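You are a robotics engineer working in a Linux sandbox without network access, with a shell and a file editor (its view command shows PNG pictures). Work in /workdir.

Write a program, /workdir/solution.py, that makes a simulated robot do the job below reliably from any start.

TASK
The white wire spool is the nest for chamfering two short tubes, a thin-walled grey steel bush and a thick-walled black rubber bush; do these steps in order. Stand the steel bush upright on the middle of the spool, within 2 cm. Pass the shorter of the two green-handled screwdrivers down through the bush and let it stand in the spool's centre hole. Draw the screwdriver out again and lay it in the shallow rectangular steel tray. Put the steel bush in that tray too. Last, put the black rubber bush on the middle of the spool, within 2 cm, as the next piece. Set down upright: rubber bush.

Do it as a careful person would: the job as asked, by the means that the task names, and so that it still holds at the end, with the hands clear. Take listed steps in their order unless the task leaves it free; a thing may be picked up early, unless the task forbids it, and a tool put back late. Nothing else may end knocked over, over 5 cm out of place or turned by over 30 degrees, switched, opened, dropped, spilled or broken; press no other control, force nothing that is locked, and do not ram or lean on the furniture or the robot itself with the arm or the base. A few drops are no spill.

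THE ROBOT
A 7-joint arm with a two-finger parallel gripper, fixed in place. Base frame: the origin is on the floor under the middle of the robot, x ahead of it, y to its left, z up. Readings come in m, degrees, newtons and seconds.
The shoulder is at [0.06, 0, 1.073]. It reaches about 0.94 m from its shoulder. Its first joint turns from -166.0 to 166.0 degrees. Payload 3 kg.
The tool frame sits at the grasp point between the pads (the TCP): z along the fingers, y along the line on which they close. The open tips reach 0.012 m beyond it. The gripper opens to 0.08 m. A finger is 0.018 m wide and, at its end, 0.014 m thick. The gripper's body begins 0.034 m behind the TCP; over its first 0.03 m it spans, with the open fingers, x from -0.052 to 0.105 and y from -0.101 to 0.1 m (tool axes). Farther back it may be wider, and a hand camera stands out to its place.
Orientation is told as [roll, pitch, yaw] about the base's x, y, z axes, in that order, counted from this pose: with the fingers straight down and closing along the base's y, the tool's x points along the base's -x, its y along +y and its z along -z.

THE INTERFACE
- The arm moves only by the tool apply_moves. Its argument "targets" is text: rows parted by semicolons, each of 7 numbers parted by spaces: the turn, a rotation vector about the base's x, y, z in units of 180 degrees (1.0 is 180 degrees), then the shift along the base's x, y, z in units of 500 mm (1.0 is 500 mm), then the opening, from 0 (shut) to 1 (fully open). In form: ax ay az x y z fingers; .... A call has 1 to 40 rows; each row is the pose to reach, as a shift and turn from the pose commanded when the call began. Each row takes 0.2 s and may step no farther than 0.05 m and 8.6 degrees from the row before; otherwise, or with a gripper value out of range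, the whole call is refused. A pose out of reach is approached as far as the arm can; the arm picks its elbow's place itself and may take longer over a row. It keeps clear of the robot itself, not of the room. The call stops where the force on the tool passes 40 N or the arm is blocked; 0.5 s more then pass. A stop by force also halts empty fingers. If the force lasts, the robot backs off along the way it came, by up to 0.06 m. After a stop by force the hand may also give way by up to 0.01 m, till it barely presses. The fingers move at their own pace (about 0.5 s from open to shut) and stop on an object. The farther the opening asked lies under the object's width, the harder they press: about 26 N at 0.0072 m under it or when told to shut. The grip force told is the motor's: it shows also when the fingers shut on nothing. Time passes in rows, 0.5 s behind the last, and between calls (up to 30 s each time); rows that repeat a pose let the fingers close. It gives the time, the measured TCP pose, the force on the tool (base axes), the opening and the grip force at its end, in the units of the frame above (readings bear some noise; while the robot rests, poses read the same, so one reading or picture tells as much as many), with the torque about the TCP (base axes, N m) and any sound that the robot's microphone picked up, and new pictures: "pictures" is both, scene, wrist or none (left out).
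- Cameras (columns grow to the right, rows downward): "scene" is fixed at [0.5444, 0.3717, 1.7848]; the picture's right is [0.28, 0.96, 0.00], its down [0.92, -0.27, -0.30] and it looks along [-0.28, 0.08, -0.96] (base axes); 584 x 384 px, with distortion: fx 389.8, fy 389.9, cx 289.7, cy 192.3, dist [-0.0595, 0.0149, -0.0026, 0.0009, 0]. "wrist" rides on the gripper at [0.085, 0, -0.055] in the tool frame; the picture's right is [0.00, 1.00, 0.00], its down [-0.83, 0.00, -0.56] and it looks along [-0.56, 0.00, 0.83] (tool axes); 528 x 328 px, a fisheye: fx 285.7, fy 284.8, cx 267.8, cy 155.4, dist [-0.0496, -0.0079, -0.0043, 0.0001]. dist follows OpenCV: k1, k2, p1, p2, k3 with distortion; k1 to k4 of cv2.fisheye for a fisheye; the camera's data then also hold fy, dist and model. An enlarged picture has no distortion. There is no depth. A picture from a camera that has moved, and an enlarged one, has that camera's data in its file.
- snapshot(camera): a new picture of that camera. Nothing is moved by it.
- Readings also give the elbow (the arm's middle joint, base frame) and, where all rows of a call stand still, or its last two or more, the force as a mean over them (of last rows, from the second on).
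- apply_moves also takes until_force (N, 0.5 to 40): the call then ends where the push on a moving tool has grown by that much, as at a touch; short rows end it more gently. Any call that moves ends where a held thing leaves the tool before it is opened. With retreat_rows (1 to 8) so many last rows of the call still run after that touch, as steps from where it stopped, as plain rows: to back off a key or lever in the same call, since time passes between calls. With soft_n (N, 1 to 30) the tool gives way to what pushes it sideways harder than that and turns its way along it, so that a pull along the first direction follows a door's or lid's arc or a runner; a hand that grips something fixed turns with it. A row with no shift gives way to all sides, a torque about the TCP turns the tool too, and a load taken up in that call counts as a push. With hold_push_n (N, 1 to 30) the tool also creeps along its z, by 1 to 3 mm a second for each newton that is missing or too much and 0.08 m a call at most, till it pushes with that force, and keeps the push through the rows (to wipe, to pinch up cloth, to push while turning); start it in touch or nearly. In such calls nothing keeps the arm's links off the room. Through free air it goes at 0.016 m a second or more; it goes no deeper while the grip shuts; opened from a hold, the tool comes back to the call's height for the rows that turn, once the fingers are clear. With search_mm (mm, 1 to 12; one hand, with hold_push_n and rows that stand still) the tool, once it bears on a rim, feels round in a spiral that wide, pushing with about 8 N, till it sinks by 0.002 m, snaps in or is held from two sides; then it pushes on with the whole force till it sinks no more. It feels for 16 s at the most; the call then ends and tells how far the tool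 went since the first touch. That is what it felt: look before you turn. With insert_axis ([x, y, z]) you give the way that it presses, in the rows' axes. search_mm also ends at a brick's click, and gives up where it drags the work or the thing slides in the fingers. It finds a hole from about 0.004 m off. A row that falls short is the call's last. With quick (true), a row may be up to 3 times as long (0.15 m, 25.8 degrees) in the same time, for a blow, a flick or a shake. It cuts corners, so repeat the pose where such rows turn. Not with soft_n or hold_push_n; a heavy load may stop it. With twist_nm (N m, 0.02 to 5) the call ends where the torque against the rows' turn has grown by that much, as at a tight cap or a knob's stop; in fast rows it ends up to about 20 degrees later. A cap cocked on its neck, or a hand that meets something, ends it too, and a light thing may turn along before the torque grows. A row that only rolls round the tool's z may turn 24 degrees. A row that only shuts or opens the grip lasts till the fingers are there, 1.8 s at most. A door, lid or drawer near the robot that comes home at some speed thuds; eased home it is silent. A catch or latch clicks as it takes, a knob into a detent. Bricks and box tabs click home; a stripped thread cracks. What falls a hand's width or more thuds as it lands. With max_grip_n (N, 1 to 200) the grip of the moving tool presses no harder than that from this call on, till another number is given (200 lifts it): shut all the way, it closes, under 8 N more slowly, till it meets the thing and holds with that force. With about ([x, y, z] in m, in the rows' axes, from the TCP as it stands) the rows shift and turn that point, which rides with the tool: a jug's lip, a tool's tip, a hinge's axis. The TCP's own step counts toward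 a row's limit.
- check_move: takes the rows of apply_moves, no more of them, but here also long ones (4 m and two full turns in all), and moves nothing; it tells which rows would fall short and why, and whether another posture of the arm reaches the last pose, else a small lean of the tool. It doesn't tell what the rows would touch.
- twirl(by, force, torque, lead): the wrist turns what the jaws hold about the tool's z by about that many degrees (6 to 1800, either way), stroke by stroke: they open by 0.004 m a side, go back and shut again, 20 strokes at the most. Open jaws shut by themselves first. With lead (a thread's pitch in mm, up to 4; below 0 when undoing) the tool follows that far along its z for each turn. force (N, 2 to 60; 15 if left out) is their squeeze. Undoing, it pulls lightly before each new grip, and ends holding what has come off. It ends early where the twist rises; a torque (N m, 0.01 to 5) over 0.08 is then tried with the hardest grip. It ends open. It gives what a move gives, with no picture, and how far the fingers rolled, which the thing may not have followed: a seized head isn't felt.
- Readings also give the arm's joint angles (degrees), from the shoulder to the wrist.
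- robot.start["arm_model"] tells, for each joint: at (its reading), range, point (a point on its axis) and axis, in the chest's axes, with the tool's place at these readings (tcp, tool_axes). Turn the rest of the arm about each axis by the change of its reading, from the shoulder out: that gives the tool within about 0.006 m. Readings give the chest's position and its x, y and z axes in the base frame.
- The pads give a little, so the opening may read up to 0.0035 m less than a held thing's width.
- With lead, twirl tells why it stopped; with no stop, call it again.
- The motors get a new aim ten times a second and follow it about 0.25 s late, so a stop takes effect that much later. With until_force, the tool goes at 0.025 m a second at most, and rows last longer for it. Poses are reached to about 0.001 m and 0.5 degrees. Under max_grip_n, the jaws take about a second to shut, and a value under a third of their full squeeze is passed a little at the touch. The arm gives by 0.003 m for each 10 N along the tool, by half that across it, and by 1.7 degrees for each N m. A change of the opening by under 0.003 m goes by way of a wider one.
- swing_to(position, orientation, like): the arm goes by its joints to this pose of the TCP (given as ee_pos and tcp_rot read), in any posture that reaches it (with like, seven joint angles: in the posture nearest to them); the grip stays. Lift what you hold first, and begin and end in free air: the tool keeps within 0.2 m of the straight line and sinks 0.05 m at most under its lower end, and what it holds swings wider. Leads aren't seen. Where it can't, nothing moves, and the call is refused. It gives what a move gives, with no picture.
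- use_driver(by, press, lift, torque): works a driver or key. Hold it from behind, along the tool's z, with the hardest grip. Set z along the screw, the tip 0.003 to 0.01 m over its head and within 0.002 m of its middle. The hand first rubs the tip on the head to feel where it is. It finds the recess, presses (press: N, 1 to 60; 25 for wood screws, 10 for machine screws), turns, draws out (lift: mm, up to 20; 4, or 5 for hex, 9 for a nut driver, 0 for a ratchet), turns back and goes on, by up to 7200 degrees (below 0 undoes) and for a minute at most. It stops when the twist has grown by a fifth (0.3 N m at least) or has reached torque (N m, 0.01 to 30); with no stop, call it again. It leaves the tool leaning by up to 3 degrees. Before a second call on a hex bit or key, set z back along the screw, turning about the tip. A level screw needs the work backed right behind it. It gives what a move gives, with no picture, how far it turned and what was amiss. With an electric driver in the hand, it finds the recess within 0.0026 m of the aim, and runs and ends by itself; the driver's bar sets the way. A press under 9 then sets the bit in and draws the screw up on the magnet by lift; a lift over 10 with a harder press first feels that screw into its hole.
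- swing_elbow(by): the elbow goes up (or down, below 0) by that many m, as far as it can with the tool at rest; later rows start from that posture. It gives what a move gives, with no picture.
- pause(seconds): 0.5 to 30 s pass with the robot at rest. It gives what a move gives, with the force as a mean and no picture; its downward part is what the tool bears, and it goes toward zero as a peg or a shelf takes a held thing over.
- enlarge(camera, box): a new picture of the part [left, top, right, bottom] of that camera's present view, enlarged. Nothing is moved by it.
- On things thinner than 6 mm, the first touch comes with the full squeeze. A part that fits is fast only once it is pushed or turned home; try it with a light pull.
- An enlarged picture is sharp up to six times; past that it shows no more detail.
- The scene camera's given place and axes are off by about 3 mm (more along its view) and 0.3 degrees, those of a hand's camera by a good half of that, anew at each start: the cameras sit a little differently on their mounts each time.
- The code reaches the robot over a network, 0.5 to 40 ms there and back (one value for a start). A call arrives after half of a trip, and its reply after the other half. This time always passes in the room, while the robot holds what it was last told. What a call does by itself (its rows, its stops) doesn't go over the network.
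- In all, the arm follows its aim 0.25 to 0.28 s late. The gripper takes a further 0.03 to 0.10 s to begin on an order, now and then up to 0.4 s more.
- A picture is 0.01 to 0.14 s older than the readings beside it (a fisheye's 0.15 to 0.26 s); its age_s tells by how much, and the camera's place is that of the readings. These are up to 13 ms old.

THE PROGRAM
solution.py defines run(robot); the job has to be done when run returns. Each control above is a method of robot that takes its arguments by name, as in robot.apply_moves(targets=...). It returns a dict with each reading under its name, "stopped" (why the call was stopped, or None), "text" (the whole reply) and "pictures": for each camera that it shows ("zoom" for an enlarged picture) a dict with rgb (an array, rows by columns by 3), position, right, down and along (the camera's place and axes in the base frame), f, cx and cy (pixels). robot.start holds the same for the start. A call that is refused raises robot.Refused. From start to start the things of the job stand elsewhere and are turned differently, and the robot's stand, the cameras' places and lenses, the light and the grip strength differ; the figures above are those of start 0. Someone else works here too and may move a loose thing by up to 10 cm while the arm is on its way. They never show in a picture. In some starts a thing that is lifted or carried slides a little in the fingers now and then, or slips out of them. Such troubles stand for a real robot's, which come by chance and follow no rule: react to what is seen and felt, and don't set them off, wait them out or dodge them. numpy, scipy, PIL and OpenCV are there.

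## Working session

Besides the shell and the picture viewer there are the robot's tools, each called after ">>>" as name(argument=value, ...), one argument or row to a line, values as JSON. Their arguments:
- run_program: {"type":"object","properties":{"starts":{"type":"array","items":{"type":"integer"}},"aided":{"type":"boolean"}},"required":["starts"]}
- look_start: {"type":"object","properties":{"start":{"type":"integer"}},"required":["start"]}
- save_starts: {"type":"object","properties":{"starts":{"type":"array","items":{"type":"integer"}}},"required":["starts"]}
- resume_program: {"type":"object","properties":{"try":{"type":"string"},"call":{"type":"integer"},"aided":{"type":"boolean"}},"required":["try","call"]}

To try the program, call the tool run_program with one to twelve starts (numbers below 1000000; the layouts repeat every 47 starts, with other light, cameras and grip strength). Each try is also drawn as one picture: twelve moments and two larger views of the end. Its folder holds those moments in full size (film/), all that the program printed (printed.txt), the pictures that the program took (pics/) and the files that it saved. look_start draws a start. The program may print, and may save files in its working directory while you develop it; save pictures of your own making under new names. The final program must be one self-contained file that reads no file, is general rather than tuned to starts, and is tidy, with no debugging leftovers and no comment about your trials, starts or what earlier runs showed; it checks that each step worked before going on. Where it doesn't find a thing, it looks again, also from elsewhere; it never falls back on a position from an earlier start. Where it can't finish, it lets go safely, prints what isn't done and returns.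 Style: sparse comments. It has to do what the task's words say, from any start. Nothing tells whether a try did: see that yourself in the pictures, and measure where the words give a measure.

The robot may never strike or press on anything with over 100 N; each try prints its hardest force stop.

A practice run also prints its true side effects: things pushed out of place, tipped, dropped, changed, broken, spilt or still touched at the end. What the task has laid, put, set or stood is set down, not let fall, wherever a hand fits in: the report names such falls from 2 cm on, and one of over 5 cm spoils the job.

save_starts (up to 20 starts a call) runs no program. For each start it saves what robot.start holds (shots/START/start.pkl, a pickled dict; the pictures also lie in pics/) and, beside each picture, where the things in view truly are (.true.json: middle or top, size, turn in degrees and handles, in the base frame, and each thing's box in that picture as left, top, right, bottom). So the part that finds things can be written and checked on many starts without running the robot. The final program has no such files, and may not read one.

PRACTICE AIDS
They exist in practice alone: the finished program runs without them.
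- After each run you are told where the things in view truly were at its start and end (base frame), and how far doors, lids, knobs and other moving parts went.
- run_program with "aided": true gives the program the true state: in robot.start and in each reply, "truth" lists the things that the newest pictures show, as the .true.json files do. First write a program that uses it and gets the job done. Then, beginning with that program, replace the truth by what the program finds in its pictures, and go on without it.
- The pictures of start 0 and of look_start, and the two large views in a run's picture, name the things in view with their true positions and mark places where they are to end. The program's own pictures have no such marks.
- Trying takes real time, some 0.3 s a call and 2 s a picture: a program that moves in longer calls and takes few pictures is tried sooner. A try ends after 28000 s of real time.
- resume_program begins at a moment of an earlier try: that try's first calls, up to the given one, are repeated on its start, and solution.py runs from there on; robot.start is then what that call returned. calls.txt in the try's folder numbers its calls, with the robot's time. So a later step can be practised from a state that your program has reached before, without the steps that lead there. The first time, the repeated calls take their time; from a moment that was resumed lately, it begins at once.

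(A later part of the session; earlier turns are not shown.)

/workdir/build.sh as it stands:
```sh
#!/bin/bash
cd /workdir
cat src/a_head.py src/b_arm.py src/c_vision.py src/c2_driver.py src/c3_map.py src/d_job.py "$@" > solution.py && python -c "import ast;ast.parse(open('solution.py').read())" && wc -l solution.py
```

```bash
cd /workdir && sed -n 340,700p src/d_job.py; cat src/t_log.py
```

```text
                return

    # Where a held thing may go: hand poses, and a cost for each

    def on_spool(self, name, in_hand):
        if not can_stand(name, in_hand, SPOOL_TOP):
            return [], 0.0
        return [resting_pose(name, in_hand, self.things['spool'].centre, SPOOL_TOP, azimuth) for azimuth in range(0, 360, 15)], 0.0

    def in_hole(self, name, in_hand):
        tilt = standing_tilt(-in_hand.axis)
        if not -80 < tilt < -15:
            return [], 0.0
        tip = at_height(self.things['steel'].centre, BENCH)
        axes = [hand_axes(azimuth, tilt) for azimuth in range(0, 360, 10)]
        return [Pose(tip - R @ (in_hand.centre + TIP * in_hand.axis), R) for R in axes], min(abs(tilt + 51) / 12, 2)

    def in_tray(self, name, in_hand):
        tray, poses, bias = self.things['tray'], [], []
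        others = np.vstack([body_spheres(other, self.things[other])[0] for other in ('steel', 'rubber', 'driver') if other != name])
        if name == 'driver':
            turns = np.array([0, 25, 50, 130, 155, 180, 205, 230, 310, 335])
            spots = [(u, v) for u in (-0.025, 0, 0.025) for v in (-0.025, 0, 0.025)]
        elif can_stand(name, in_hand, TRAY_FLOOR):
            turns = np.arange(0, 360, 45)
            spots = [(u, v) for u in np.linspace(-0.072, 0.072, 5) for v in (-0.037, 0, 0.037)]
        else:
            return [], 0.0
        for u, v in spots:
            for azimuth in bearing(tray.axis) + turns:
                pose = resting_pose(name, in_hand, tray.centre + u * tray.axis + v * np.cross(UP, tray.axis), TRAY_FLOOR, azimuth)
                centres, radii = body_spheres(name, to_room(pose, in_hand))
                rim = -(tray_distance(tray, centres) + radii).max()
                apart = level_distance(centres[:, None], others).min()
                if rim > 0.014 and apart > 0.035:
                    poses.append(pose)
                    bias.append(max(0, 1 - rim / 0.035) + 2 * max(0, 1 - apart / 0.065))
        return poses, np.array(bias)

    def on_bench(self, name, in_hand):
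        """Clear places on the bench, from which the thing is easily taken up again."""
        bench, near = self.eyes.map, self.things[name].centre if self.arm.held is None else self.arm.pose.p
        spots = at_height(near, BENCH) + box_points((-0.28, 0.28), (-0.28, 0.28), (0, 0), 0.04)[::2]
        ways = heading(np.arange(0, 360, 30))
        spots, ways = np.repeat(spots, len(ways), 0), np.tile(ways, (len(spots), 1))
        body = spots[:, None] + ways[:, None] * np.linspace(-0.06, 0.06, 5)[:, None] * (name == 'driver')
        room = np.minimum(bench.inward(body) - 0.02, bench.read(bench.to_used, body) + 0.015)
        for other, distance, _ in self.plan.solids(body, name):
            room = np.minimum(room, tray_distance(self.things['tray'], body) if other == 'tray' else distance)
        outward = unit((spots - self.arm.kinematics.shoulder) * [1, 1, 0])
        bias = 40 * np.maximum(0, 0.07 - room.min(1)) + 3 * level_distance(spots, near) + np.abs(np.sum(ways * outward, 1) - 0.4)
        bias += 8 * np.maximum(0, WIRE_REACH - 0.08 - level_distance(spots, self.things['spool'].centre))
        chosen = [i for i in np.argsort(bias)[:60] if room[i].min() > 0.03]
        if not chosen:
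            return [], 0.0
        azimuths = bearing(ways[chosen])
        later = [Pose(spots[i] + 0.018 * UP, hand_axes(azimuth, 40 * (name == 'driver'))) for i, azimuth in zip(chosen, azimuths)]
        poses = [resting_pose(name, in_hand, spots[i], BENCH, azimuth + 180 * (in_hand.axis[0] < 0))
                 for i, azimuth in zip(chosen, azimuths)]
        return poses, bias[chosen] + self.plan.rate(later, name)[1]

    def rate_places(self, name, in_hand, placings):
        poses, bias = placings(name, in_hand)
        if not poses:
            return poses, None, np.array([np.inf])
        joints, cost = self.plan.rate(poses, name)
        return poses, joints, cost + bias + settling_cost(name, poses[0].R @ in_hand.axis)

    # Handling

    def rate_grasps(self, name, placings):
        thing, poses, bias = self.things[name], [], []
        floor = floor_under(self.things, thing.centre)
        for group, cost in grasps(name, thing, floor if thing.centre[2] > floor else BENCH):
            poses += group
            bias += [*cost + self.rate_places(name, to_tool(group[0], thing), placings)[2].min()]
        joints, cost = self.plan.rate(poses, name)
        return poses, joints, cost + bias + self.plan.snagging(poses, name), min(bias)

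    def choose_grasps(self, name, placings):
        """Grasps fit for the place, or, where those are all awkward, for setting the thing on the bench first."""
        poses, joints, cost, best = self.rate_grasps(name, placings)
        if cost.min() < min(best + 4.5 + 2 * self.detours, WORST_COST):
            return poses, joints, cost
        return self.rate_grasps(name, self.on_bench)[:3]

    def drag_clear(self, name, grasps):
        """Where other things hinder every grasp, slide the thing into the open under the shut fingertips."""
        arm, plan, (centre, axis) = self.arm, self.plan, self.things[name]
        hindrance = plan.hindrance(grasps, name).min()
        if hindrance < 5 or self.on_the_spool(name):
            return False
        shift, later = plan.best_drag(name, grasps[::len(grasps) // 60 + 1])
        rise = GRIP_RADIUS if name == 'driver' else BUSHES[name].height / 2 if upright(self.things[name]) else BUSHES[name].outer
        axes = [hand_axes(azimuth, tilt) for tilt in (0, 12, 24) for azimuth in range(0, 360, 15)]
        presses = [Pose(centre + rise * UP - 0.012 * R[:, 2], R) for R in axes]
        joints, cost = plan.rate(presses, name, 0.0)
        cost = np.maximum(cost, plan.rate([shifted(pose, shift) for pose in presses], name, 0.0)[1])
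        if later + cost.min() / 2 + self.drags > hindrance or cost.min() > WORST_COST:
            return False
        self.drags, arm.opening = self.drags + 1, 0.0
        press = plan.reach(presses, joints, plan.ranked(joints, cost + np.repeat([0, 1.5, 3], 24)), 0.04)
        arm.settle(raised(press, 0.025))
        if arm.lower(press.p[2] - 0.008, press.p[2] + 0.008):
            arm.drag(shift)
            self.things[name] = Thing(centre + shift, axis)
        arm.rise(0.04, 0.005)
        return True

    def line_up(self, name, placings):
        """Bring the open hand over the thing as it now lies, and return the pose in which to take it."""
        arm, plan, eyes = self.arm, self.plan, self.eyes
        unseen = 0
        for _ in range(8):
            arm.opening, eyes.strands = OPEN_WIDTH[name], NO_POINTS
            _, joints, cost = self.choose_grasps(name, placings)
            eyes.note_wire(name, self.look(name, joints[np.argmin(cost + 0.25 * np.abs(joints - arm.joints).sum(1))]))
            if np.any(level_distance(eyes.strands, self.things[name].centre) < 0.045):
                plan.face(name, self.things[name].centre, 0.17, dislike=from_above)
                eyes.note_wire(name, eyes.shoot())
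            poses, joints, cost = self.choose_grasps(name, placings)
            if self.drag_clear(name, [poses[i] for i in np.flatnonzero(np.isfinite(cost))] or poses):
                continue
            grasp = plan.reach(poses, joints, plan.ranked(joints, cost), 0.05)
            before = self.things[name]
            if eyes.find(name, eyes.shoot(), before.centre, 0.03):
                shift = (self.things[name].centre - before.centre) * [1, 1, 0]
                if np.linalg.norm(shift) < 0.007 and self.things[name].axis @ before.axis > 0.97:
                    return shifted(grasp, shift)
            self.things[name], unseen = before, unseen + 1
            if unseen > 2:
                return grasp
        raise Setback(f'the {NAMES[name]} could not be got at')

    def pick(self, name, placings):
        arm = self.arm
        self.set_down.discard(name)
        grasp = self.line_up(name, placings)
        arm.settle(raised(grasp, 0.035))
        if arm.lower(grasp.p[2], grasp.p[2] + 0.004, 4.0) and arm.pose.p[2] > grasp.p[2] + 0.003:
            raise Setback(f'the hand met something above the {NAMES[name]}')
        arm.grip(name, self.things[name])
        self.fresh.discard(name)
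        if name == 'driver' and upright(self.things[name]):
            arm.rise(0.10, 0.006)
            self.eyes.check_grip(self.eyes.shoot())
        else:
            arm.rise(0.04, 0.01)

    def carry(self, placings, above):
        arm = self.arm
        poses, joints, cost = self.rate_places(arm.held, arm.in_hand, placings)
        if not poses:
            raise Setback(f'there is no place for the {NAMES[arm.held]}')
        return self.plan.reach(poses, joints, self.plan.ranked(joints, cost), above)

    def let_go(self):
        arm = self.arm
        name = arm.held
        arm.rise(0.0007)
        self.things[name] = to_room(arm.pose, arm.in_hand)
        arm.open(OPEN_WIDTH[name])
        self.failures = 0

    def put(self, placings, target):
        arm, eyes = self.arm, self.eyes
        name = arm.held
        for attempt in range(2):
            place = self.carry(placings, 0.05)
            view = eyes.shoot()
            eyes.check_grip(view)
            if target is None or eyes.still_there(target, view) or attempt:
                break
            self.look(target)
        place = nearest(placings(name, arm.in_hand)[0] or [place], place)
        arm.settle(raised(place, 0.04))
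        if not arm.lower(place.p[2] - 0.012, place.p[2] + 0.014, 6.0 if name == 'driver' else 3.0):
            raise Setback(f'nothing bore the {NAMES[name]} where it was to be set down')
        if arm.pose.p[2] > place.p[2] + (0.016 if target else 0.035):
            raise Setback(f'the {NAMES[name]} met something on its way down')
        self.let_go()
        self.set_down.add(name)
        arm.rise(0.06)
        self.look(name)

    def feel_through(self, place):
        """Lower the screwdriver; where its handle catches on the bush's rim, feel round for the bore. True once it is down."""
        arm, z = self.arm, place.p[2]
        touched = arm.lower(z - 0.012, z + 0.082)
        for turn in (0, 60, -60, 120, -120, 180):
            if not (touched and z + 0.011 < arm.pose.p[2] < z + 0.03):
                break
            arm.rise(0.004)
            arm.settle(Pose(at_height(place.p + 0.003 * heading(bearing(place.R[:, 0]) + turn), arm.aim.p[2]), place.R))
            touched = arm.lower(z - 0.012, z + 0.082)
        return touched and arm.pose.p[2] < z + 0.011

    def stand_driver(self):
        """Pass the held screwdriver through the bush; let go of it only once it is felt and seen to be in."""
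        arm, eyes = self.arm, self.eyes
        place = self.carry(self.in_hole, 0.10)
        eyes.check_grip(eyes.shoot())
        sag = Rotation.from_euler('y', -SAG_GUESSES[self.failures], degrees=True)
        sagged = Thing(arm.in_hand.centre, sag.apply(arm.in_hand.axis))
        place = nearest(self.in_hole('driver', sagged)[0] or [place], place)
        arm.settle(raised(place, 0.09))
        if not self.feel_through(place) or (eyes.collar(eyes.shoot()) or COLLAR) > COLLAR - 0.01:
            arm.move(raised(place, 0.10), 0.006)
            raise Setback('the screwdriver did not go through the bush into the hole')
        arm.in_hand = sagged
        self.let_go()
        arm.move(shifted(arm.aim, -0.055 * arm.aim.R[:, 2]), 0.01)
        arm.wait(2.0)
        if not (eyes.find('driver', eyes.shoot(), self.things['driver'].centre, 0.03) and upright(self.things['driver'])):
            self.look('driver')
        self.driver_stood = upright(self.things['driver']) and self.on_the_spool('driver')

    # What is done and what is due

    def on_the_spool(self, name):
        centre = self.things[name].centre
        return name != self.arm.held and centre[2] > SPOOL_TOP and level_distance(centre, self.things['spool'].centre) < SPOOL_RADIUS

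    def nested(self, name, within):
        thing = self.things[name]
        return (name in self.set_down and self.on_the_spool(name) and top_up(thing)
                and level_distance(thing.centre, self.things['spool'].centre) < within)

    def stowed(self, name):
        centres, _ = body_spheres(name, self.things[name])
        return (name in self.set_down and (name == 'driver' or top_up(self.things[name]))
                and tray_distance(self.things['tray'], centres).max() < 0 and centres[:, 2].max() < TRAY_RIM)

    def steps_left(self):
        steps = [(self.driver_stood or self.nested('steel', 0.006), 'steel', self.on_spool, 'spool', 'stand the steel bush on the spool'),
                 (self.driver_stood, 'driver', self.in_hole, 'spool', 'stand the screwdriver in the spool'),
                 (self.stowed('driver'), 'driver', self.in_tray, 'tray', 'lay the screwdriver in the tray'),
                 (self.stowed('steel'), 'steel', self.in_tray, 'tray', 'put the steel bush in the tray'),
                 (self.nested('rubber', 0.010), 'rubber', self.on_spool, 'spool', 'stand the rubber bush on the spool')]
        return [Step(*step) for done, *step in steps if not done]

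    def advance(self, step):
        """Take the next action toward the step."""
        arm = self.arm
        in_the_way = [name for name in ('driver', 'steel', 'rubber')
                      if step.placings == self.on_spool and name != step.name and self.on_the_spool(name)]
        if arm.held and (arm.held != step.name or in_the_way or self.failures >= len(SAG_GUESSES)
                         or self.rate_places(arm.held, arm.in_hand, step.placings)[2].min() >= WORST_COST):
            self.detours += 1
            self.put(self.on_bench, None)
        elif step.target not in self.fresh:
            self.look('steel' if step.placings == self.in_hole else step.target)
            self.fresh.add(step.target)
        elif in_the_way:
            self.pick(in_the_way[0], self.on_bench)
        elif not arm.held:
            self.pick(step.name, step.placings)
        elif step.placings == self.in_hole:
            self.stand_driver()
        else:
            self.put(step.placings, step.target)

    def recover(self, trouble):
        arm = self.arm
        print(f'{trouble}; trying again')
        self.failures += 1
        self.fresh.clear()
        if isinstance(trouble, Slip):
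            centre, axis = to_room(arm.pose, arm.in_hand)
            axis = heading(bearing(axis)) if trouble.name == 'driver' else axis
            self.things[trouble.name] = Thing(at_height(centre, floor_under(self.things, centre) + 0.012), axis)
            self.eyes.glimpse, self.failures = None, 0
        arm.follow(between(arm.aim, raised(arm.aim, 0.05), 0.01))
        if isinstance(trouble, Slip):
            arm.open(OPEN_WIDTH[trouble.name])
            self.look(trouble.name)
            if self.on_the_spool('steel'):
                self.look('steel')

    def work(self):
        self.survey()
        trouble, gauged, reviewed = None, False, False
        for _ in range(90):
            try:
                if trouble:
                    last, trouble = trouble, None
                    self.recover(last)
                if not gauged:
                    gauged = True
                    self.gauge()
                steps = self.steps_left()
                if steps:
                    reviewed = False
                    self.advance(steps[0])
                elif reviewed:
                    return
                else:
                    for name in ('tray', 'driver', 'steel'):
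                        self.look(name)
                    reviewed = True
            except (Setback, self.arm.robot.Refused) as error:
                if self.failures > 9:
                    raise Lost(error) from error
                trouble = error

    def leave(self):
        """Set down whatever is still held, and lift the hand clear."""
        arm = self.arm
        for action in (lambda: arm.held and self.put(self.on_bench, None),
                       lambda: arm.held and arm.lower(BENCH, BENCH + 0.04),
                       lambda: arm.open(max(arm.width, 0.05)),
                       lambda: arm.follow(between(arm.aim, raised(arm.aim, 0.10), 0.02))):
            with suppress(Setback, Lost, arm.robot.Refused):
                action()


def run(robot):
    job = Job(robot)
    try:
        job.work()
    except (Lost, Setback) as error:
        print(error)
    job.leave()
    if len(job.things) < len(NAMES):
        print('Not done: the job could not be begun.')
    else:
        for step in job.steps_left():
            print(f'Not done: {step.words}.')


# ---- development logging (not part of the final program) ----
import pickle, time, traceback
LOG=[]; OUT=open('log.txt','w')
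TN={'winding wire spool':'spool','parts tray':'tray','steel bush':'steel','hard rubber bush':'rubber','short screwdriver':'driver'}
STATE={'truth':[], 't':0}
def say(*a):
    print('%6.1f'%STATE['t'],*a,file=OUT); OUT.flush()
def true_of(n):
    t=[t for t in STATE['truth'] if TN.get(t['name'])==n]
    return t[-1] if t else None
def err(n,th):
    t=true_of(n)
    if t is None or th is None: return None
    c=np.array(t.get('centre',t.get('top')),float); m=th.centre+(.0385*th.axis if n=='driver' else 0)
    d=(m-c)*1e3
    return (d[:2] if n in('spool','tray') else d).round(1),'tilt',t.get('tilt'),t.get('foot_top_z')
def wrap(obj,name,after=None,before=None):
    f=getattr(obj,name) if not isinstance(obj,dict) else obj[name]
    def g(*a,**k):
        if before: before(*a,**k)
        r=f(*a,**k)
        if after: after(r,*a,**k)
        return r
    g.__name__=name
    if isinstance(obj,dict): obj[name]=g
    else: setattr(obj,name,g)
_run=run
def nm(x): return getattr(x,'__name__',x)
def run(robot):
    np.set_printoptions(precision=3,suppress=True,linewidth=200)
    if 'scene' not in (robot.start.get('pictures') or {}): robot.start['pictures']=robot.snapshot(camera='scene')['pictures']
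    T0=time.time(); STATE['truth']=robot.start.get('truth',[]); J={}
    def moved(r,**k):
        STATE['t']=r['t']
        if r['stopped']: say('   STOP',r['stopped'][:50],r['ee_pos'],r['force'],r['gripper_width'])
    wrap(robot,'apply_moves',moved); wrap(robot,'swing_to',lambda r,**k:say('   SWING',r['stopped']))
    wrap(robot,'check_move',lambda r,**k:'short' in r['text'] and say('   CHECK',r['text'][:230].replace('\n',' ')))
    def shot(r,camera,box=None):
        if r.get('truth') is not None and not box: STATE['truth']=r['truth']
        j=J['job']; a=j.arm; c=dict(list(r['pictures'].values())[0]); c['rgb']=cv2.imencode('.png',c['rgb'])[1]
        LOG.append(dict(mount=j.eyes.mount_error.copy(),camera=camera,zoom=bool(box),cam=c,truth=STATE['truth'],p=a.pose.p,R=a.pose.R,joints=a.joints,width=a.width,held=a.held,in_hand=tuple(a.in_hand) if a.held else None,things={k:tuple(v) for k,v in j.things.items()}))
    wrap(robot,'snapshot',shot); wrap(robot,'enlarge',shot)
    wrap(Job,'__init__',lambda r,s,rb:J.update(job=s))
    wrap(Eyes,'find',lambda r,s,n,v,c,h:say('  find',n,'#%d'%(len(LOG)-1),r,s.things[n].centre if r else '',s.things[n].axis.round(2) if r and n!='spool' else '',*(err(n,s.things[n]) or ['-']) if r else ''))
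    wrap(Eyes,'survey',lambda r,s,v,n:say('  survey',n,'missing',r,[(k,err(k,s.things[k])[0]) for k in n if k in s.things and true_of(k)]))
    wrap(Eyes,'still_there',lambda r,s,n,v:say('  still',n,r))
    def gripped(r,s,v):
        a=s.arm; e=err(a.held,to_room(a.pose,a.in_hand))
        say('  inhand',a.held,'#%d'%(len(LOG)-1),'w %.4f'%a.width,a.in_hand.centre*1e3,'ang %.1f'%np.degrees(np.arctan2(a.in_hand.axis[2],a.in_hand.axis[0])),'toolerr',(a.pose.R.T@e[0],*e[1:]) if e else None)
    wrap(Eyes,'check_grip',gripped)
    G=globals()
    wrap(G,'best_bush',lambda r,v,p,f:(LOG and LOG[-1].setdefault('spots',[]).append((p,f)),say('    bush #%d'%(len(LOG)-1),'%.2f'%r[0],r[1],'up' if upright(r[2]) else 'lying',r[2].centre)))
    wrap(G,'top_shows',lambda r,*a:say('    topshows %.2f'%r))
    wrap(G,'collar_place',lambda r,*a:say('    collar',r and round(r*1e3,1)))
    wrap(Eyes,'learn_mount',lambda r,s,x:say('  mount',r,s.mount_error*1e3,[p[:2] for p,_,_ in x]))
    wrap(Eyes,'note_wire',lambda r,s,n,v:len(s.strands) and say('  wire #%d'%(len(LOG)-1),len(s.strands)))
    wrap(Planner,'best_drag',lambda r,s,n,g:say('  best_drag',r,'hindrance %.1f'%s.hindrance(g,n).min()))
    wrap(Arm,'drag',lambda r,s,b:say('  DRAG',b,s.pose.p))
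    wrap(G,'lying_driver',lambda r,*a:say('    lying %.2f'%r[0],r[1].centre))
    wrap(G,'standing_driver',lambda r,*a:r[0]>.2 and say('    standing %.2f'%r[0],r[1].centre,r[1].axis))
    wrap(G,'leaning_driver',lambda r,*a:say('    leaning %.2f'%r[0],r[1].centre,r[1].axis))
    for f in ('find_spool','find_tray'): wrap(G,f,lambda r,*a,f=f:say('    '+f,['%.2f'%x[0] for x in r[:3]]))
    for m in ('pick','put','stand_driver','look','search','recover','let_go','leave'):
        wrap(Job,m,before=lambda s,*a,m=m,**k:say(m,*[nm(x) for x in a if not isinstance(x,np.ndarray)],'(%.0fs)'%(time.time()-T0)))
    wrap(Job,'choose_grasps',lambda r,s,n,p:say('  grasp cost %.2f'%r[2].min()))
    wrap(Arm,'lower',lambda r,s,z,*a:say('  lower',r,'%.1f mm above end'%((s.pose.p[2]-z)*1e3)))
    wrap(Arm,'grip',lambda r,s,*a:say('  grip %.4f'%s.width,s.in_hand.centre*1e3,s.in_hand.axis))
    if 'inject' in G: inject(robot,J)
    try: _run(robot)
    except Exception: say(traceback.format_exc()); raise
    finally:
        say('end (%.0fs)'%(time.time()-T0)); pickle.dump(LOG,open('log.pkl','wb'))
```

```bash
cd /workdir && ./build.sh src/t_log.py && cp -r src old/src_016 && cat lg.sh && ls
```

```text
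1807 solution.py
#!/bin/bash
grep -h -v -E "topshows 0.[3-9]|find_spool|find_tray|grasp cost|  bush #|   lying|still |handle_ends|^ *[0-9.]+ look " runs/$1/log.txt | sed -E 's/array\(//g; s/ +/ /g; s/\[0. 0. 1.\]//; s/stopped in row/row/; s/the force on the tool changed b?y?/force/' | cut -c1-170
base.py
build.sh
dev.py
hv.py
kin.py
lg.sh
lib.py
logv.py
mont.py
old
pics
runs
sh.py
shots
solution.py
src
start0
summ.py
summ.txt
t1.py
t10.py
t11.py
t12.py
t13.py
t14.py
t15.py
t16.py
t17.py
t18.py
t19.py
t2.py
t20.pkl
t20.py
t21.py
t22.py
t23.py
t24.py
t25.py
t26.py
t27.py
t28.py
t29.py
t3.py
t4.py
t5.py
t6.py
t7.py
t8.py
t9.py
tr.py
```

>>> run_program(
  starts=[38,9,18,39,5,36,43,41,3,4,7,8],
  aided=true,
)

```text
start 38: the program ran to its end; ended at 248 s after 175 calls; force stops 0; side effects: none; picture: runs/016_start38/film.png
truly, at the start (base frame, m): steel bush middle [0.268, 0.429, 0.77], turned 19.0 degrees; winding wire spool middle [0.413, 0.313, 0.787], turned -56.0 degrees; short screwdriver middle [0.275, 0.538, 0.77], turned -143.0 degrees; parts tray top [0.496, 0.501, 0.764], turned -139.0 degrees; hard rubber bush middle [0.576, 0.264, 0.773], turned -45.0 degrees; winding wire middle [0.337, 0.377, 0.774]; parts tray middle [0.496, 0.501, 0.772], turned -139.0 degrees
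truly, at the end (base frame, m): steel bush middle [0.448, 0.511, 0.774], turned 45.0 degrees; winding wire spool middle [0.413, 0.313, 0.787], turned -56.0 degrees; short screwdriver middle [0.5, 0.506, 0.774], turned 67.0 degrees; parts tray top [0.496, 0.501, 0.764], turned -139.0 degrees; hard rubber bush middle [0.413, 0.311, 0.828], turned -44.0 degrees; winding wire middle [0.387, 0.363, 0.821]; parts tray middle [0.496, 0.501, 0.772], turned -139.0 degrees; plastic tub middle [0.714, 0.417, 0.803], turned 135.0 degrees; slot insulating paper middle [0.68, 0.663, 0.76], its own corners [[0.723, 0.685, 0.76], [0.65, 0.7, 0.76], [0.637, 0.642, 0.76], [0.711, 0.626, 0.76]], 100% lying open; finned motor housing middle [0.655, 0.818, 0.827], turned 135.0 degrees; leather wallet middle [0.771, 0.612, 0.774], turned 121.0 degrees; thin screwdriver middle [0.456, 0.846, 0.766], turned -98.0 degrees
truly, parts that move: combination pliers handle turns from 0 (shut) to 32 (open) degrees: 0 at the start, 0 to 0 on the way, 0 at the end

start 9: the program ran to its end; ended at 236 s after 185 calls; force stops 0; side effects: none; picture: runs/016_start9/film.png
truly, at the start (base frame, m): steel bush middle [0.676, 0.49, 0.77], turned -95.0 degrees; winding wire spool middle [0.656, 0.069, 0.787], turned -176.0 degrees; short screwdriver middle [0.516, 0.584, 0.77], turned 69.0 degrees; parts tray top [0.756, 0.274, 0.764], turned 33.0 degrees; hard rubber bush middle [0.55, 0.137, 0.773], turned 118.0 degrees
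truly, at the end (base frame, m): steel bush middle [0.75, 0.218, 0.775], turned -130.0 degrees; winding wire spool middle [0.656, 0.069, 0.787], turned -176.0 degrees; short screwdriver middle [0.762, 0.265, 0.774], turned 8.0 degrees; parts tray top [0.756, 0.274, 0.764], turned 33.0 degrees; hard rubber bush middle [0.657, 0.07, 0.828], turned 102.0 degrees; winding wire middle [0.729, 0.145, 0.779]; parts tray middle [0.756, 0.274, 0.772], turned 33.0 degrees; slot insulating paper middle [1.05, 0.088, 0.76], its own corners [[1.096, 0.073, 0.76], [1.055, 0.136, 0.76], [1.004, 0.103, 0.76], [1.045, 0.04, 0.76]], 100% lying open; plastic tub middle [0.9, -0.11, 0.803], turned 90.0 degrees; thin screwdriver middle [1.021, 0.376, 0.766], turned -143.0 degrees; finned motor housing middle [1.142, 0.215, 0.827], turned 90.0 degrees; hexagonal pot middle [1.043, 0.465, 0.78], turned 96.0 degrees; leather wallet middle [1.078, -0.012, 0.774], turned 76.0 degrees
truly, parts that move: combination pliers handle turns from 0 (shut) to 32 (open) degrees: 0 at the start, 0 to 0 on the way, 0 at the end

start 18: the program ran to its end; ended at 293 s after 206 calls; force stops 0; side effects: none; picture: runs/016_start18/film.png
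truly, at the start (base frame, m): steel bush middle [0.173, 0.556, 0.77], turned -173.0 degrees; winding wire spool middle [0.359, 0.541, 0.787], turned 23.0 degrees; short screwdriver middle [0.299, 0.663, 0.77], turned -132.0 degrees; parts tray top [0.573, 0.672, 0.764], turned 147.0 degrees; hard rubber bush middle [0.433, 0.468, 0.773], turned -56.0 degrees; winding wire middle [0.271, 0.578, 0.794]; parts tray middle [0.573, 0.672, 0.772], turned 147.0 degrees
truly, at the end (base frame, m): steel bush middle [0.604, 0.656, 0.774], turned 4.0 degrees; winding wire spool middle [0.359, 0.541, 0.787], turned 23.0 degrees; short screwdriver middle [0.55, 0.688, 0.774], turned 97.0 degrees; parts tray top [0.573, 0.672, 0.764], turned 147.0 degrees; hard rubber bush middle [0.36, 0.542, 0.828], turned -58.0 degrees; parts tray middle [0.573, 0.672, 0.772], turned 147.0 degrees; plastic tub middle [0.75, 0.523, 0.803], turned 135.0 degrees; slot insulating paper middle [0.716, 0.769, 0.76], its own corners [[0.758, 0.791, 0.76], [0.685, 0.806, 0.76], [0.673, 0.748, 0.76], [0.746, 0.732, 0.76]], 100% lying open; leather wallet middle [0.806, 0.718, 0.774], turned 121.0 degrees; winding wire middle [0.271, 0.578, 0.794]; finned motor housing middle [0.691, 0.924, 0.827], turned 135.0 degrees; thin screwdriver middle [0.491, 0.952, 0.766], turned -98.0 degrees
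truly, parts that move: combination pliers handle turns from 0 (shut) to 32 (open) degrees: 0 at the start, 0 to 0 on the way, 0 at the end

start 39: the program ran to its end; ended at 314 s after 208 calls; force stops 0; side effects: none; picture: runs/016_start39/film.png
truly, at the start (base frame, m): steel bush middle [0.223, 0.504, 0.77], turned 153.0 degrees; winding wire spool middle [0.322, 0.445, 0.787], turned 36.0 degrees; short screwdriver middle [-0.017, 0.817, 0.77], turned -133.0 degrees; parts tray top [0.581, 0.631, 0.764], turned -37.0 degrees; hard rubber bush middle [0.455, 0.299, 0.773], turned -43.0 degrees
truly, at the end (base frame, m): steel bush middle [0.587, 0.581, 0.774], turned -124.0 degrees; winding wire spool middle [0.322, 0.445, 0.787], turned 36.0 degrees; short screwdriver middle [0.581, 0.63, 0.774], turned -11.0 degrees; parts tray top [0.581, 0.631, 0.764], turned -37.0 degrees; hard rubber bush middle [0.322, 0.445, 0.828], turned -41.0 degrees; parts tray middle [0.581, 0.631, 0.772], turned -37.0 degrees; plastic tub middle [0.75, 0.523, 0.803], turned 135.0 degrees; slot insulating paper middle [0.716, 0.769, 0.76], its own corners [[0.758, 0.791, 0.76], [0.685, 0.806, 0.76], [0.673, 0.748, 0.76], [0.746, 0.732, 0.76]], 100% lying open; leather wallet middle [0.806, 0.718, 0.774], turned 121.0 degrees; winding wire middle [0.289, 0.352, 0.74]; finned motor housing middle [0.691, 0.924, 0.827], turned 135.0 degrees; rewound fan stator middle [0.955, 0.389, 0.837], turned -155.0 degrees; rewound fan bottom cover middle [0.955, 0.389, 0.778], turned -155.0 degrees
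truly, parts that move: tare key slides from 0 (shut) to 2 (open) mm: -0 at the start, -0 to -0 on the way, -0 at the end; combination pliers handle turns from 0 (shut) to 32 (open) degrees: 0 at the start, 0 to 0 on the way, 0 at the end

start 5: the program ran to its end; ended at 322 s after 247 calls; force stops 0; side effects: none; picture: runs/016_start5/film.png
truly, at the start (base frame, m): steel bush middle [0.109, 0.662, 0.77], turned 158.0 degrees; winding wire spool middle [0.328, 0.615, 0.787], turned 165.0 degrees; short screwdriver middle [-0.003, 0.714, 0.77], turned -159.0 degrees; parts tray top [0.521, 0.675, 0.764], turned -53.0 degrees; hard rubber bush middle [0.461, 0.52, 0.773], turned 95.0 degrees
truly, at the end (base frame, m): steel bush middle [0.504, 0.709, 0.774], turned -8.0 degrees; winding wire spool middle [0.328, 0.615, 0.787], turned 165.0 degrees; short screwdriver middle [0.541, 0.662, 0.774], turned -2.0 degrees; parts tray top [0.521, 0.675, 0.764], turned -53.0 degrees; hard rubber bush middle [0.328, 0.615, 0.828], turned 97.0 degrees; winding wire middle [0.41, 0.673, 0.78]; parts tray middle [0.521, 0.675, 0.772], turned -53.0 degrees; slot insulating paper middle [0.645, 0.769, 0.76], its own corners [[0.688, 0.791, 0.76], [0.614, 0.806, 0.76], [0.602, 0.748, 0.76], [0.675, 0.732, 0.76]], 100% lying open; finned motor housing middle [0.62, 0.924, 0.827], turned 135.0 degrees; thin screwdriver middle [0.421, 0.952, 0.766], turned -98.0 degrees; plastic tub middle [0.679, 0.523, 0.803], turned 135.0 degrees; leather wallet middle [0.736, 0.718, 0.774], turned 121.0 degrees; hexagonal pot middle [0.373, 1.031, 0.78], turned 141.0 degrees; combination pliers handle middle [0.256, 1.044, 0.767], turned to 0.0 degrees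 (shut 0.0, open 32.0); combination pliers middle [0.238, 1.035, 0.767], turned -99.0 degrees; grey fan top cover middle [0.132, 1.011, 0.833], turned 175.0 degrees
truly, parts that move: combination pliers handle turns from 0 (shut) to 32 (open) degrees: 0 at the start, 0 to 0 on the way, 0 at the end; tare key slides from 0 (shut) to 2 (open) mm: -0 at the start, -0 to -0 on the way, -0 at the end
the steel bush slipped out of the fingers; trying again
the short screwdriver slipped out of the fingers; trying again

start 36: the program ran to its end; ended at 217 s after 166 calls; force stops 0; side effects: none; picture: runs/016_start36/film.png
truly, at the start (base frame, m): steel bush middle [0.021, 0.639, 0.77], turned -60.0 degrees; winding wire spool middle [0.295, 0.506, 0.788], turned 103.0 degrees; short screwdriver middle [0.037, 0.699, 0.77], turned -35.0 degrees; parts tray top [0.465, 0.604, 0.764], turned 127.0 degrees; hard rubber bush middle [0.542, 0.266, 0.773], turned -158.0 degrees; winding wire middle [0.354, 0.514, 0.772]; parts tray middle [0.465, 0.604, 0.772], turned 127.0 degrees
truly, at the end (base frame, m): steel bush middle [0.467, 0.557, 0.774], turned 137.0 degrees; winding wire spool middle [0.295, 0.506, 0.788], turned 103.0 degrees; short screwdriver middle [0.476, 0.607, 0.774], turned -29.0 degrees; parts tray top [0.465, 0.604, 0.764], turned 127.0 degrees; hard rubber bush middle [0.294, 0.506, 0.829], turned -113.0 degrees; parts tray middle [0.465, 0.604, 0.772], turned 127.0 degrees; winding wire middle [0.355, 0.514, 0.772]; plastic tub middle [0.679, 0.523, 0.803], turned 135.0 degrees; slot insulating paper middle [0.645, 0.769, 0.76], its own corners [[0.688, 0.791, 0.76], [0.614, 0.806, 0.76], [0.602, 0.748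, 0.76], [0.675, 0.732, 0.76]], 100% lying open; leather wallet middle [0.736, 0.718, 0.774], turned 121.0 degrees; finned motor housing middle [0.62, 0.924, 0.827], turned 135.0 degrees
truly, parts that move: tare key slides from 0 (shut) to 2 (open) mm: -0 at the start, -0 to -0 on the way, -0 at the end; combination pliers handle turns from 0 (shut) to 32 (open) degrees: 0 at the start, 0 to 0 on the way, 0 at the end

start 43: the program ran to its end; ended at 254 s after 193 calls; force stops 0; side effects: none; picture: runs/016_start43/film.png
truly, at the start (base frame, m): steel bush middle [0.246, 0.686, 0.77], turned -37.0 degrees; winding wire spool middle [0.357, 0.527, 0.788], turned 98.0 degrees; short screwdriver middle [0.156, 0.605, 0.77], turned -163.0 degrees; parts tray top [0.448, 0.712, 0.764], turned 150.0 degrees; hard rubber bush middle [0.356, 0.376, 0.773], turned -75.0 degrees; winding wire middle [0.417, 0.526, 0.768]
truly, at the end (base frame, m): steel bush middle [0.459, 0.659, 0.774], turned -143.0 degrees; winding wire spool middle [0.357, 0.527, 0.788], turned 98.0 degrees; short screwdriver middle [0.445, 0.709, 0.774], turned -4.0 degrees; parts tray top [0.448, 0.712, 0.764], turned 150.0 degrees; hard rubber bush middle [0.357, 0.525, 0.829], turned -52.0 degrees; parts tray middle [0.448, 0.712, 0.772], turned 150.0 degrees; winding wire middle [0.417, 0.526, 0.768]; slot insulating paper middle [0.716, 0.769, 0.76], its own corners [[0.758, 0.791, 0.76], [0.685, 0.806, 0.76], [0.673, 0.748, 0.76], [0.746, 0.732, 0.76]], 100% lying open; plastic tub middle [0.75, 0.523, 0.803], turned 135.0 degrees; finned motor housing middle [0.691, 0.924, 0.827], turned 135.0 degrees; thin screwdriver middle [0.491, 0.952, 0.766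], turned -98.0 degrees; leather wallet middle [0.806, 0.718, 0.774], turned 121.0 degrees; hexagonal pot middle [0.444, 1.031, 0.78], turned 141.0 degrees
truly, parts that move: combination pliers handle turns from 0 (shut) to 32 (open) degrees: 0 at the start, 0 to 0 on the way, 0 at the end
the screwdriver did not go through the bush into the hole; trying again

start 41: the program ran to its end; ended at 323 s after 261 calls; force stops 0; side effects: none; picture: runs/016_start41/film.png
truly, at the start (base frame, m): steel bush middle [0.607, 0.202, 0.77], turned 173.0 degrees; winding wire spool middle [0.545, 0.105, 0.788], turned 94.0 degrees; short screwdriver middle [0.679, 0.306, 0.77], turned 32.0 degrees; parts tray top [0.818, 0.079, 0.764], turned 103.0 degrees; hard rubber bush middle [0.584, -0.058, 0.773], turned -9.0 degrees
truly, at the end (base frame, m): steel bush middle [0.789, 0.036, 0.774], turned -70.0 degrees; winding wire spool middle [0.545, 0.106, 0.788], turned 94.0 degrees; short screwdriver middle [0.819, 0.081, 0.774], turned -51.0 degrees; parts tray top [0.818, 0.079, 0.764], turned 103.0 degrees; hard rubber bush middle [0.545, 0.107, 0.829], turned 20.0 degrees; parts tray middle [0.818, 0.079, 0.772], turned 103.0 degrees; winding wire middle [0.584, 0.112, 0.768]; plastic tub middle [0.85, -0.21, 0.803], turned 90.0 degrees; slot insulating paper middle [1.0, -0.012, 0.76], its own corners [[1.046, -0.027, 0.76], [1.005, 0.036, 0.76], [0.954, 0.003, 0.76], [0.995, -0.06, 0.76]], 100% lying open; finned motor housing middle [1.092, 0.115, 0.827], turned 90.0 degrees; leather wallet middle [1.028, -0.112, 0.774], turned 76.0 degrees; thin screwdriver middle [0.971, 0.276, 0.766], turned -143.0 degrees; hexagonal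 pot middle [0.993, 0.365, 0.78], turned 96.0 degrees
truly, parts that move: combination pliers handle turns from 0 (shut) to 32 (open) degrees: 0 at the start, 0 to 0 on the way, 0 at the end
the steel bush slipped out of the fingers; trying again
the steel bush slipped out of the fingers; trying again

start 3: the program ran to its end; ended at 264 s after 186 calls; force stops 0; side effects: none; picture: runs/016_start3/film.png
truly, at the start (base frame, m): steel bush middle [0.572, 0.555, 0.77], turned 160.0 degrees; winding wire spool middle [0.45, 0.02, 0.788], turned 64.0 degrees; short screwdriver middle [0.444, 0.49, 0.77], turned -23.0 degrees; parts tray top [0.774, 0.077, 0.764], turned -83.0 degrees; hard rubber bush middle [0.621, 0.048, 0.773], turned 1.0 degrees
truly, at the end (base frame, m): steel bush middle [0.809, 0.119, 0.774], turned 77.0 degrees; winding wire spool middle [0.45, 0.02, 0.788], turned 64.0 degrees; short screwdriver middle [0.778, 0.079, 0.774], turned -60.0 degrees; parts tray top [0.774, 0.077, 0.764], turned -83.0 degrees; parts tray middle [0.774, 0.077, 0.772], turned -83.0 degrees; slot insulating paper middle [0.95, 0.088, 0.76], its own corners [[0.996, 0.073, 0.76], [0.955, 0.136, 0.76], [0.904, 0.103, 0.76], [0.945, 0.041, 0.76]], 100% lying open; plastic tub middle [0.8, -0.11, 0.803], turned 90.0 degrees; finned motor housing middle [1.042, 0.215, 0.827], turned 90.0 degrees; leather wallet middle [0.978, -0.012, 0.774], turned 76.0 degrees; thin screwdriver middle [0.921, 0.376, 0.766], turned -143.0 degrees; winding wire middle [0.5, -0.015, 0.767]; burnt fan stator middle [1.06, -0.17, 0.837], turned 110.0 degrees; hexagonal pot middle [0.943, 0.465, 0.78], turned 96.0 degrees; burnt fan bottom cover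 middle [1.06, -0.17, 0.778], turned 110.0 degrees
truly, parts that move: combination pliers handle turns from 0 (shut) to 32 (open) degrees: 0 at the start, 0 to 0 on the way, 0 at the end; tare key slides from 0 (shut) to 2 (open) mm: -0 at the start, -0 to -0 on the way, -0 at the end

start 4: the program ran to its end; ended at 287 s after 206 calls; force stops 0; side effects: none; picture: runs/016_start4/film.png
truly, at the start (base frame, m): steel bush middle [0.221, 0.693, 0.77], turned 141.0 degrees; winding wire spool middle [0.39, 0.495, 0.787], turned -156.0 degrees; short screwdriver middle [0.322, 0.658, 0.77], turned 52.0 degrees; parts tray top [0.573, 0.663, 0.764], turned 35.0 degrees; hard rubber bush middle [0.492, 0.346, 0.773], turned -19.0 degrees
truly, at the end (base frame, m): steel bush middle [0.564, 0.616, 0.774], turned -19.0 degrees; winding wire spool middle [0.39, 0.495, 0.787], turned -156.0 degrees; short screwdriver middle [0.575, 0.664, 0.774], turned 35.0 degrees; parts tray top [0.573, 0.663, 0.764], turned 35.0 degrees; hard rubber bush middle [0.391, 0.495, 0.828], turned -3.0 degrees; winding wire middle [0.441, 0.591, 0.777]; parts tray middle [0.573, 0.663, 0.772], turned 35.0 degrees; plastic tub middle [0.75, 0.523, 0.803], turned 135.0 degrees; slot insulating paper middle [0.716, 0.769, 0.76], its own corners [[0.758, 0.791, 0.76], [0.685, 0.806, 0.76], [0.673, 0.748, 0.76], [0.746, 0.732, 0.76]], 100% lying open; leather wallet middle [0.806, 0.718, 0.774], turned 121.0 degrees; finned motor housing middle [0.691, 0.924, 0.827], turned 135.0 degrees
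truly, parts that move: combination pliers handle turns from 0 (shut) to 32 (open) degrees: 0 at the start, 0 to 0 on the way, 0 at the end

start 7: the program ran to its end; ended at 231 s after 172 calls; force stops 0; side effects: none; picture: runs/016_start7/film.png
truly, at the start (base frame, m): steel bush middle [0.141, 0.788, 0.77], turned 64.0 degrees; winding wire spool middle [0.376, 0.506, 0.787], turned -29.0 degrees; short screwdriver middle [0.185, 0.536, 0.77], turned -34.0 degrees; parts tray top [0.557, 0.615, 0.764], turned 99.0 degrees; hard rubber bush middle [0.566, 0.358, 0.773], turned -155.0 degrees
truly, at the end (base frame, m): steel bush middle [0.606, 0.587, 0.774], turned 132.0 degrees; winding wire spool middle [0.376, 0.506, 0.787], turned -29.0 degrees; short screwdriver middle [0.561, 0.617, 0.774], turned 74.0 degrees; parts tray top [0.557, 0.615, 0.764], turned 99.0 degrees; hard rubber bush middle [0.377, 0.507, 0.828], turned -140.0 degrees; parts tray middle [0.557, 0.615, 0.772], turned 99.0 degrees; plastic tub middle [0.785, 0.488, 0.803], turned 135.0 degrees; slot insulating paper middle [0.751, 0.734, 0.76], its own corners [[0.794, 0.756, 0.76], [0.72, 0.771, 0.76], [0.708, 0.712, 0.76], [0.781, 0.697, 0.76]], 100% lying open; leather wallet middle [0.842, 0.683, 0.774], turned 121.0 degrees; finned motor housing middle [0.726, 0.888, 0.827], turned 135.0 degrees; winding wire middle [0.272, 0.488, 0.762]; thin screwdriver middle [0.527, 0.917, 0.766], turned -98.0 degrees
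truly, parts that move: combination pliers handle turns from 0 (shut) to 32 (open) degrees: 0 at the start, 0 to 0 on the way, 0 at the end; tare key slides from 0 (shut) to 2 (open) mm: -0 at the start, -0 to -0 on the way, -0 at the end

start 8: the program ran to its end; ended at 1170 s after 1087 calls; force stops 0; side effects: bush tipped; picture: runs/016_start8/film.png
truly, at the start (base frame, m): steel bush middle [0.246, 0.666, 0.77], turned -42.0 degrees; winding wire spool middle [0.282, 0.493, 0.787], turned -150.0 degrees; short screwdriver middle [0.012, 0.583, 0.77], turned -18.0 degrees; parts tray top [0.522, 0.457, 0.764], turned 40.0 degrees; hard rubber bush middle [0.575, 0.322, 0.773], turned -51.0 degrees; winding wire middle [0.325, 0.595, 0.776]
truly, at the end (base frame, m): steel bush middle [0.134, 0.715, 0.775], turned -60.0 degrees; winding wire spool middle [0.282, 0.493, 0.787], turned -150.0 degrees; short screwdriver middle [0.012, 0.583, 0.77], turned -18.0 degrees; parts tray top [0.522, 0.457, 0.764], turned 40.0 degrees; hard rubber bush middle [0.279, 0.492, 0.828], turned -6.0 degrees; winding wire middle [0.325, 0.595, 0.776]; grey fan top cover middle [0.167, 0.905, 0.833], turned 175.0 degrees; grey fan stator middle [0.167, 0.905, 0.853], turned 175.0 degrees; grey fan bottom cover middle [0.167, 0.905, 0.794], turned 175.0 degrees; notebook middle [0.163, 0.954, 0.768], turned 95.0 degrees; combination pliers middle [0.274, 0.929, 0.767], turned -99.0 degrees; combination pliers handle middle [0.291, 0.938, 0.767], turned to 0.0 degrees (shut 0.0, open 32.0); hexagonal pot middle [0.409, 0.925, 0.78], turned 141.0 degrees; thin screwdriver middle [0.456, 0.846, 0.766], turned -98.0 degrees; pin punch middle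 [0.254, 1.032, 0.764], turned -92.0 degrees
truly, parts that move: combination pliers handle turns from 0 (shut) to 32 (open) degrees: 0 at the start, 0 to 0 on the way, 0 at the end; tare key slides from 0 (shut) to 2 (open) mm: -0 at the start, -0 to -0 on the way, -0 at the end
the steel bush slipped out of the fingers; trying again
the steel bush met something on its way down; trying again
the steel bush met something on its way down; trying again
the steel bush met something on its way down; trying again
the steel bush met something on its way down; trying again
the steel bush met something on its way down; trying again
the steel bush met something on its way down; trying again
the steel bush met something on its way down; trying again
the steel bush met something on its way down; trying again
the steel bush met something on its way down; trying again
the steel bush slipped out of the fingers; trying again
the steel bush met something on its way down; trying again
the steel bush met something on its way down; trying again
the steel bush met something on its way down; trying again
the steel bush met something on its way down; trying again
the steel bush met something on its way down; trying again
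the steel bush met something on its way down; trying again
the steel bush met something on its way down; trying again
the steel bush met something on its way down; trying again
the steel bush met something on its way down; trying again
the steel bush met something on its way down; trying again
the steel bush met something on its way down; trying again
the steel bush met something on its way down; trying again
the steel bush met something on its way down; trying again
the steel bush met something on its way down; trying again
the steel bush met something on its way down; trying again
the steel bush met something on its way down; trying again
the steel bush met something on its way down; trying again
the steel bush met something on its way down; trying again
the steel bush met something on its way down; trying again
the steel bush met something on its way down; trying again
the steel bush met something on its way down; trying again
Not done: stand the steel bush on the spool.
Not done: stand the screwdriver in the spool.
Not done: lay the screwdriver in the tray.
Not done: put the steel bush in the tray.
Not done: stand the rubber bush on the spool.
```

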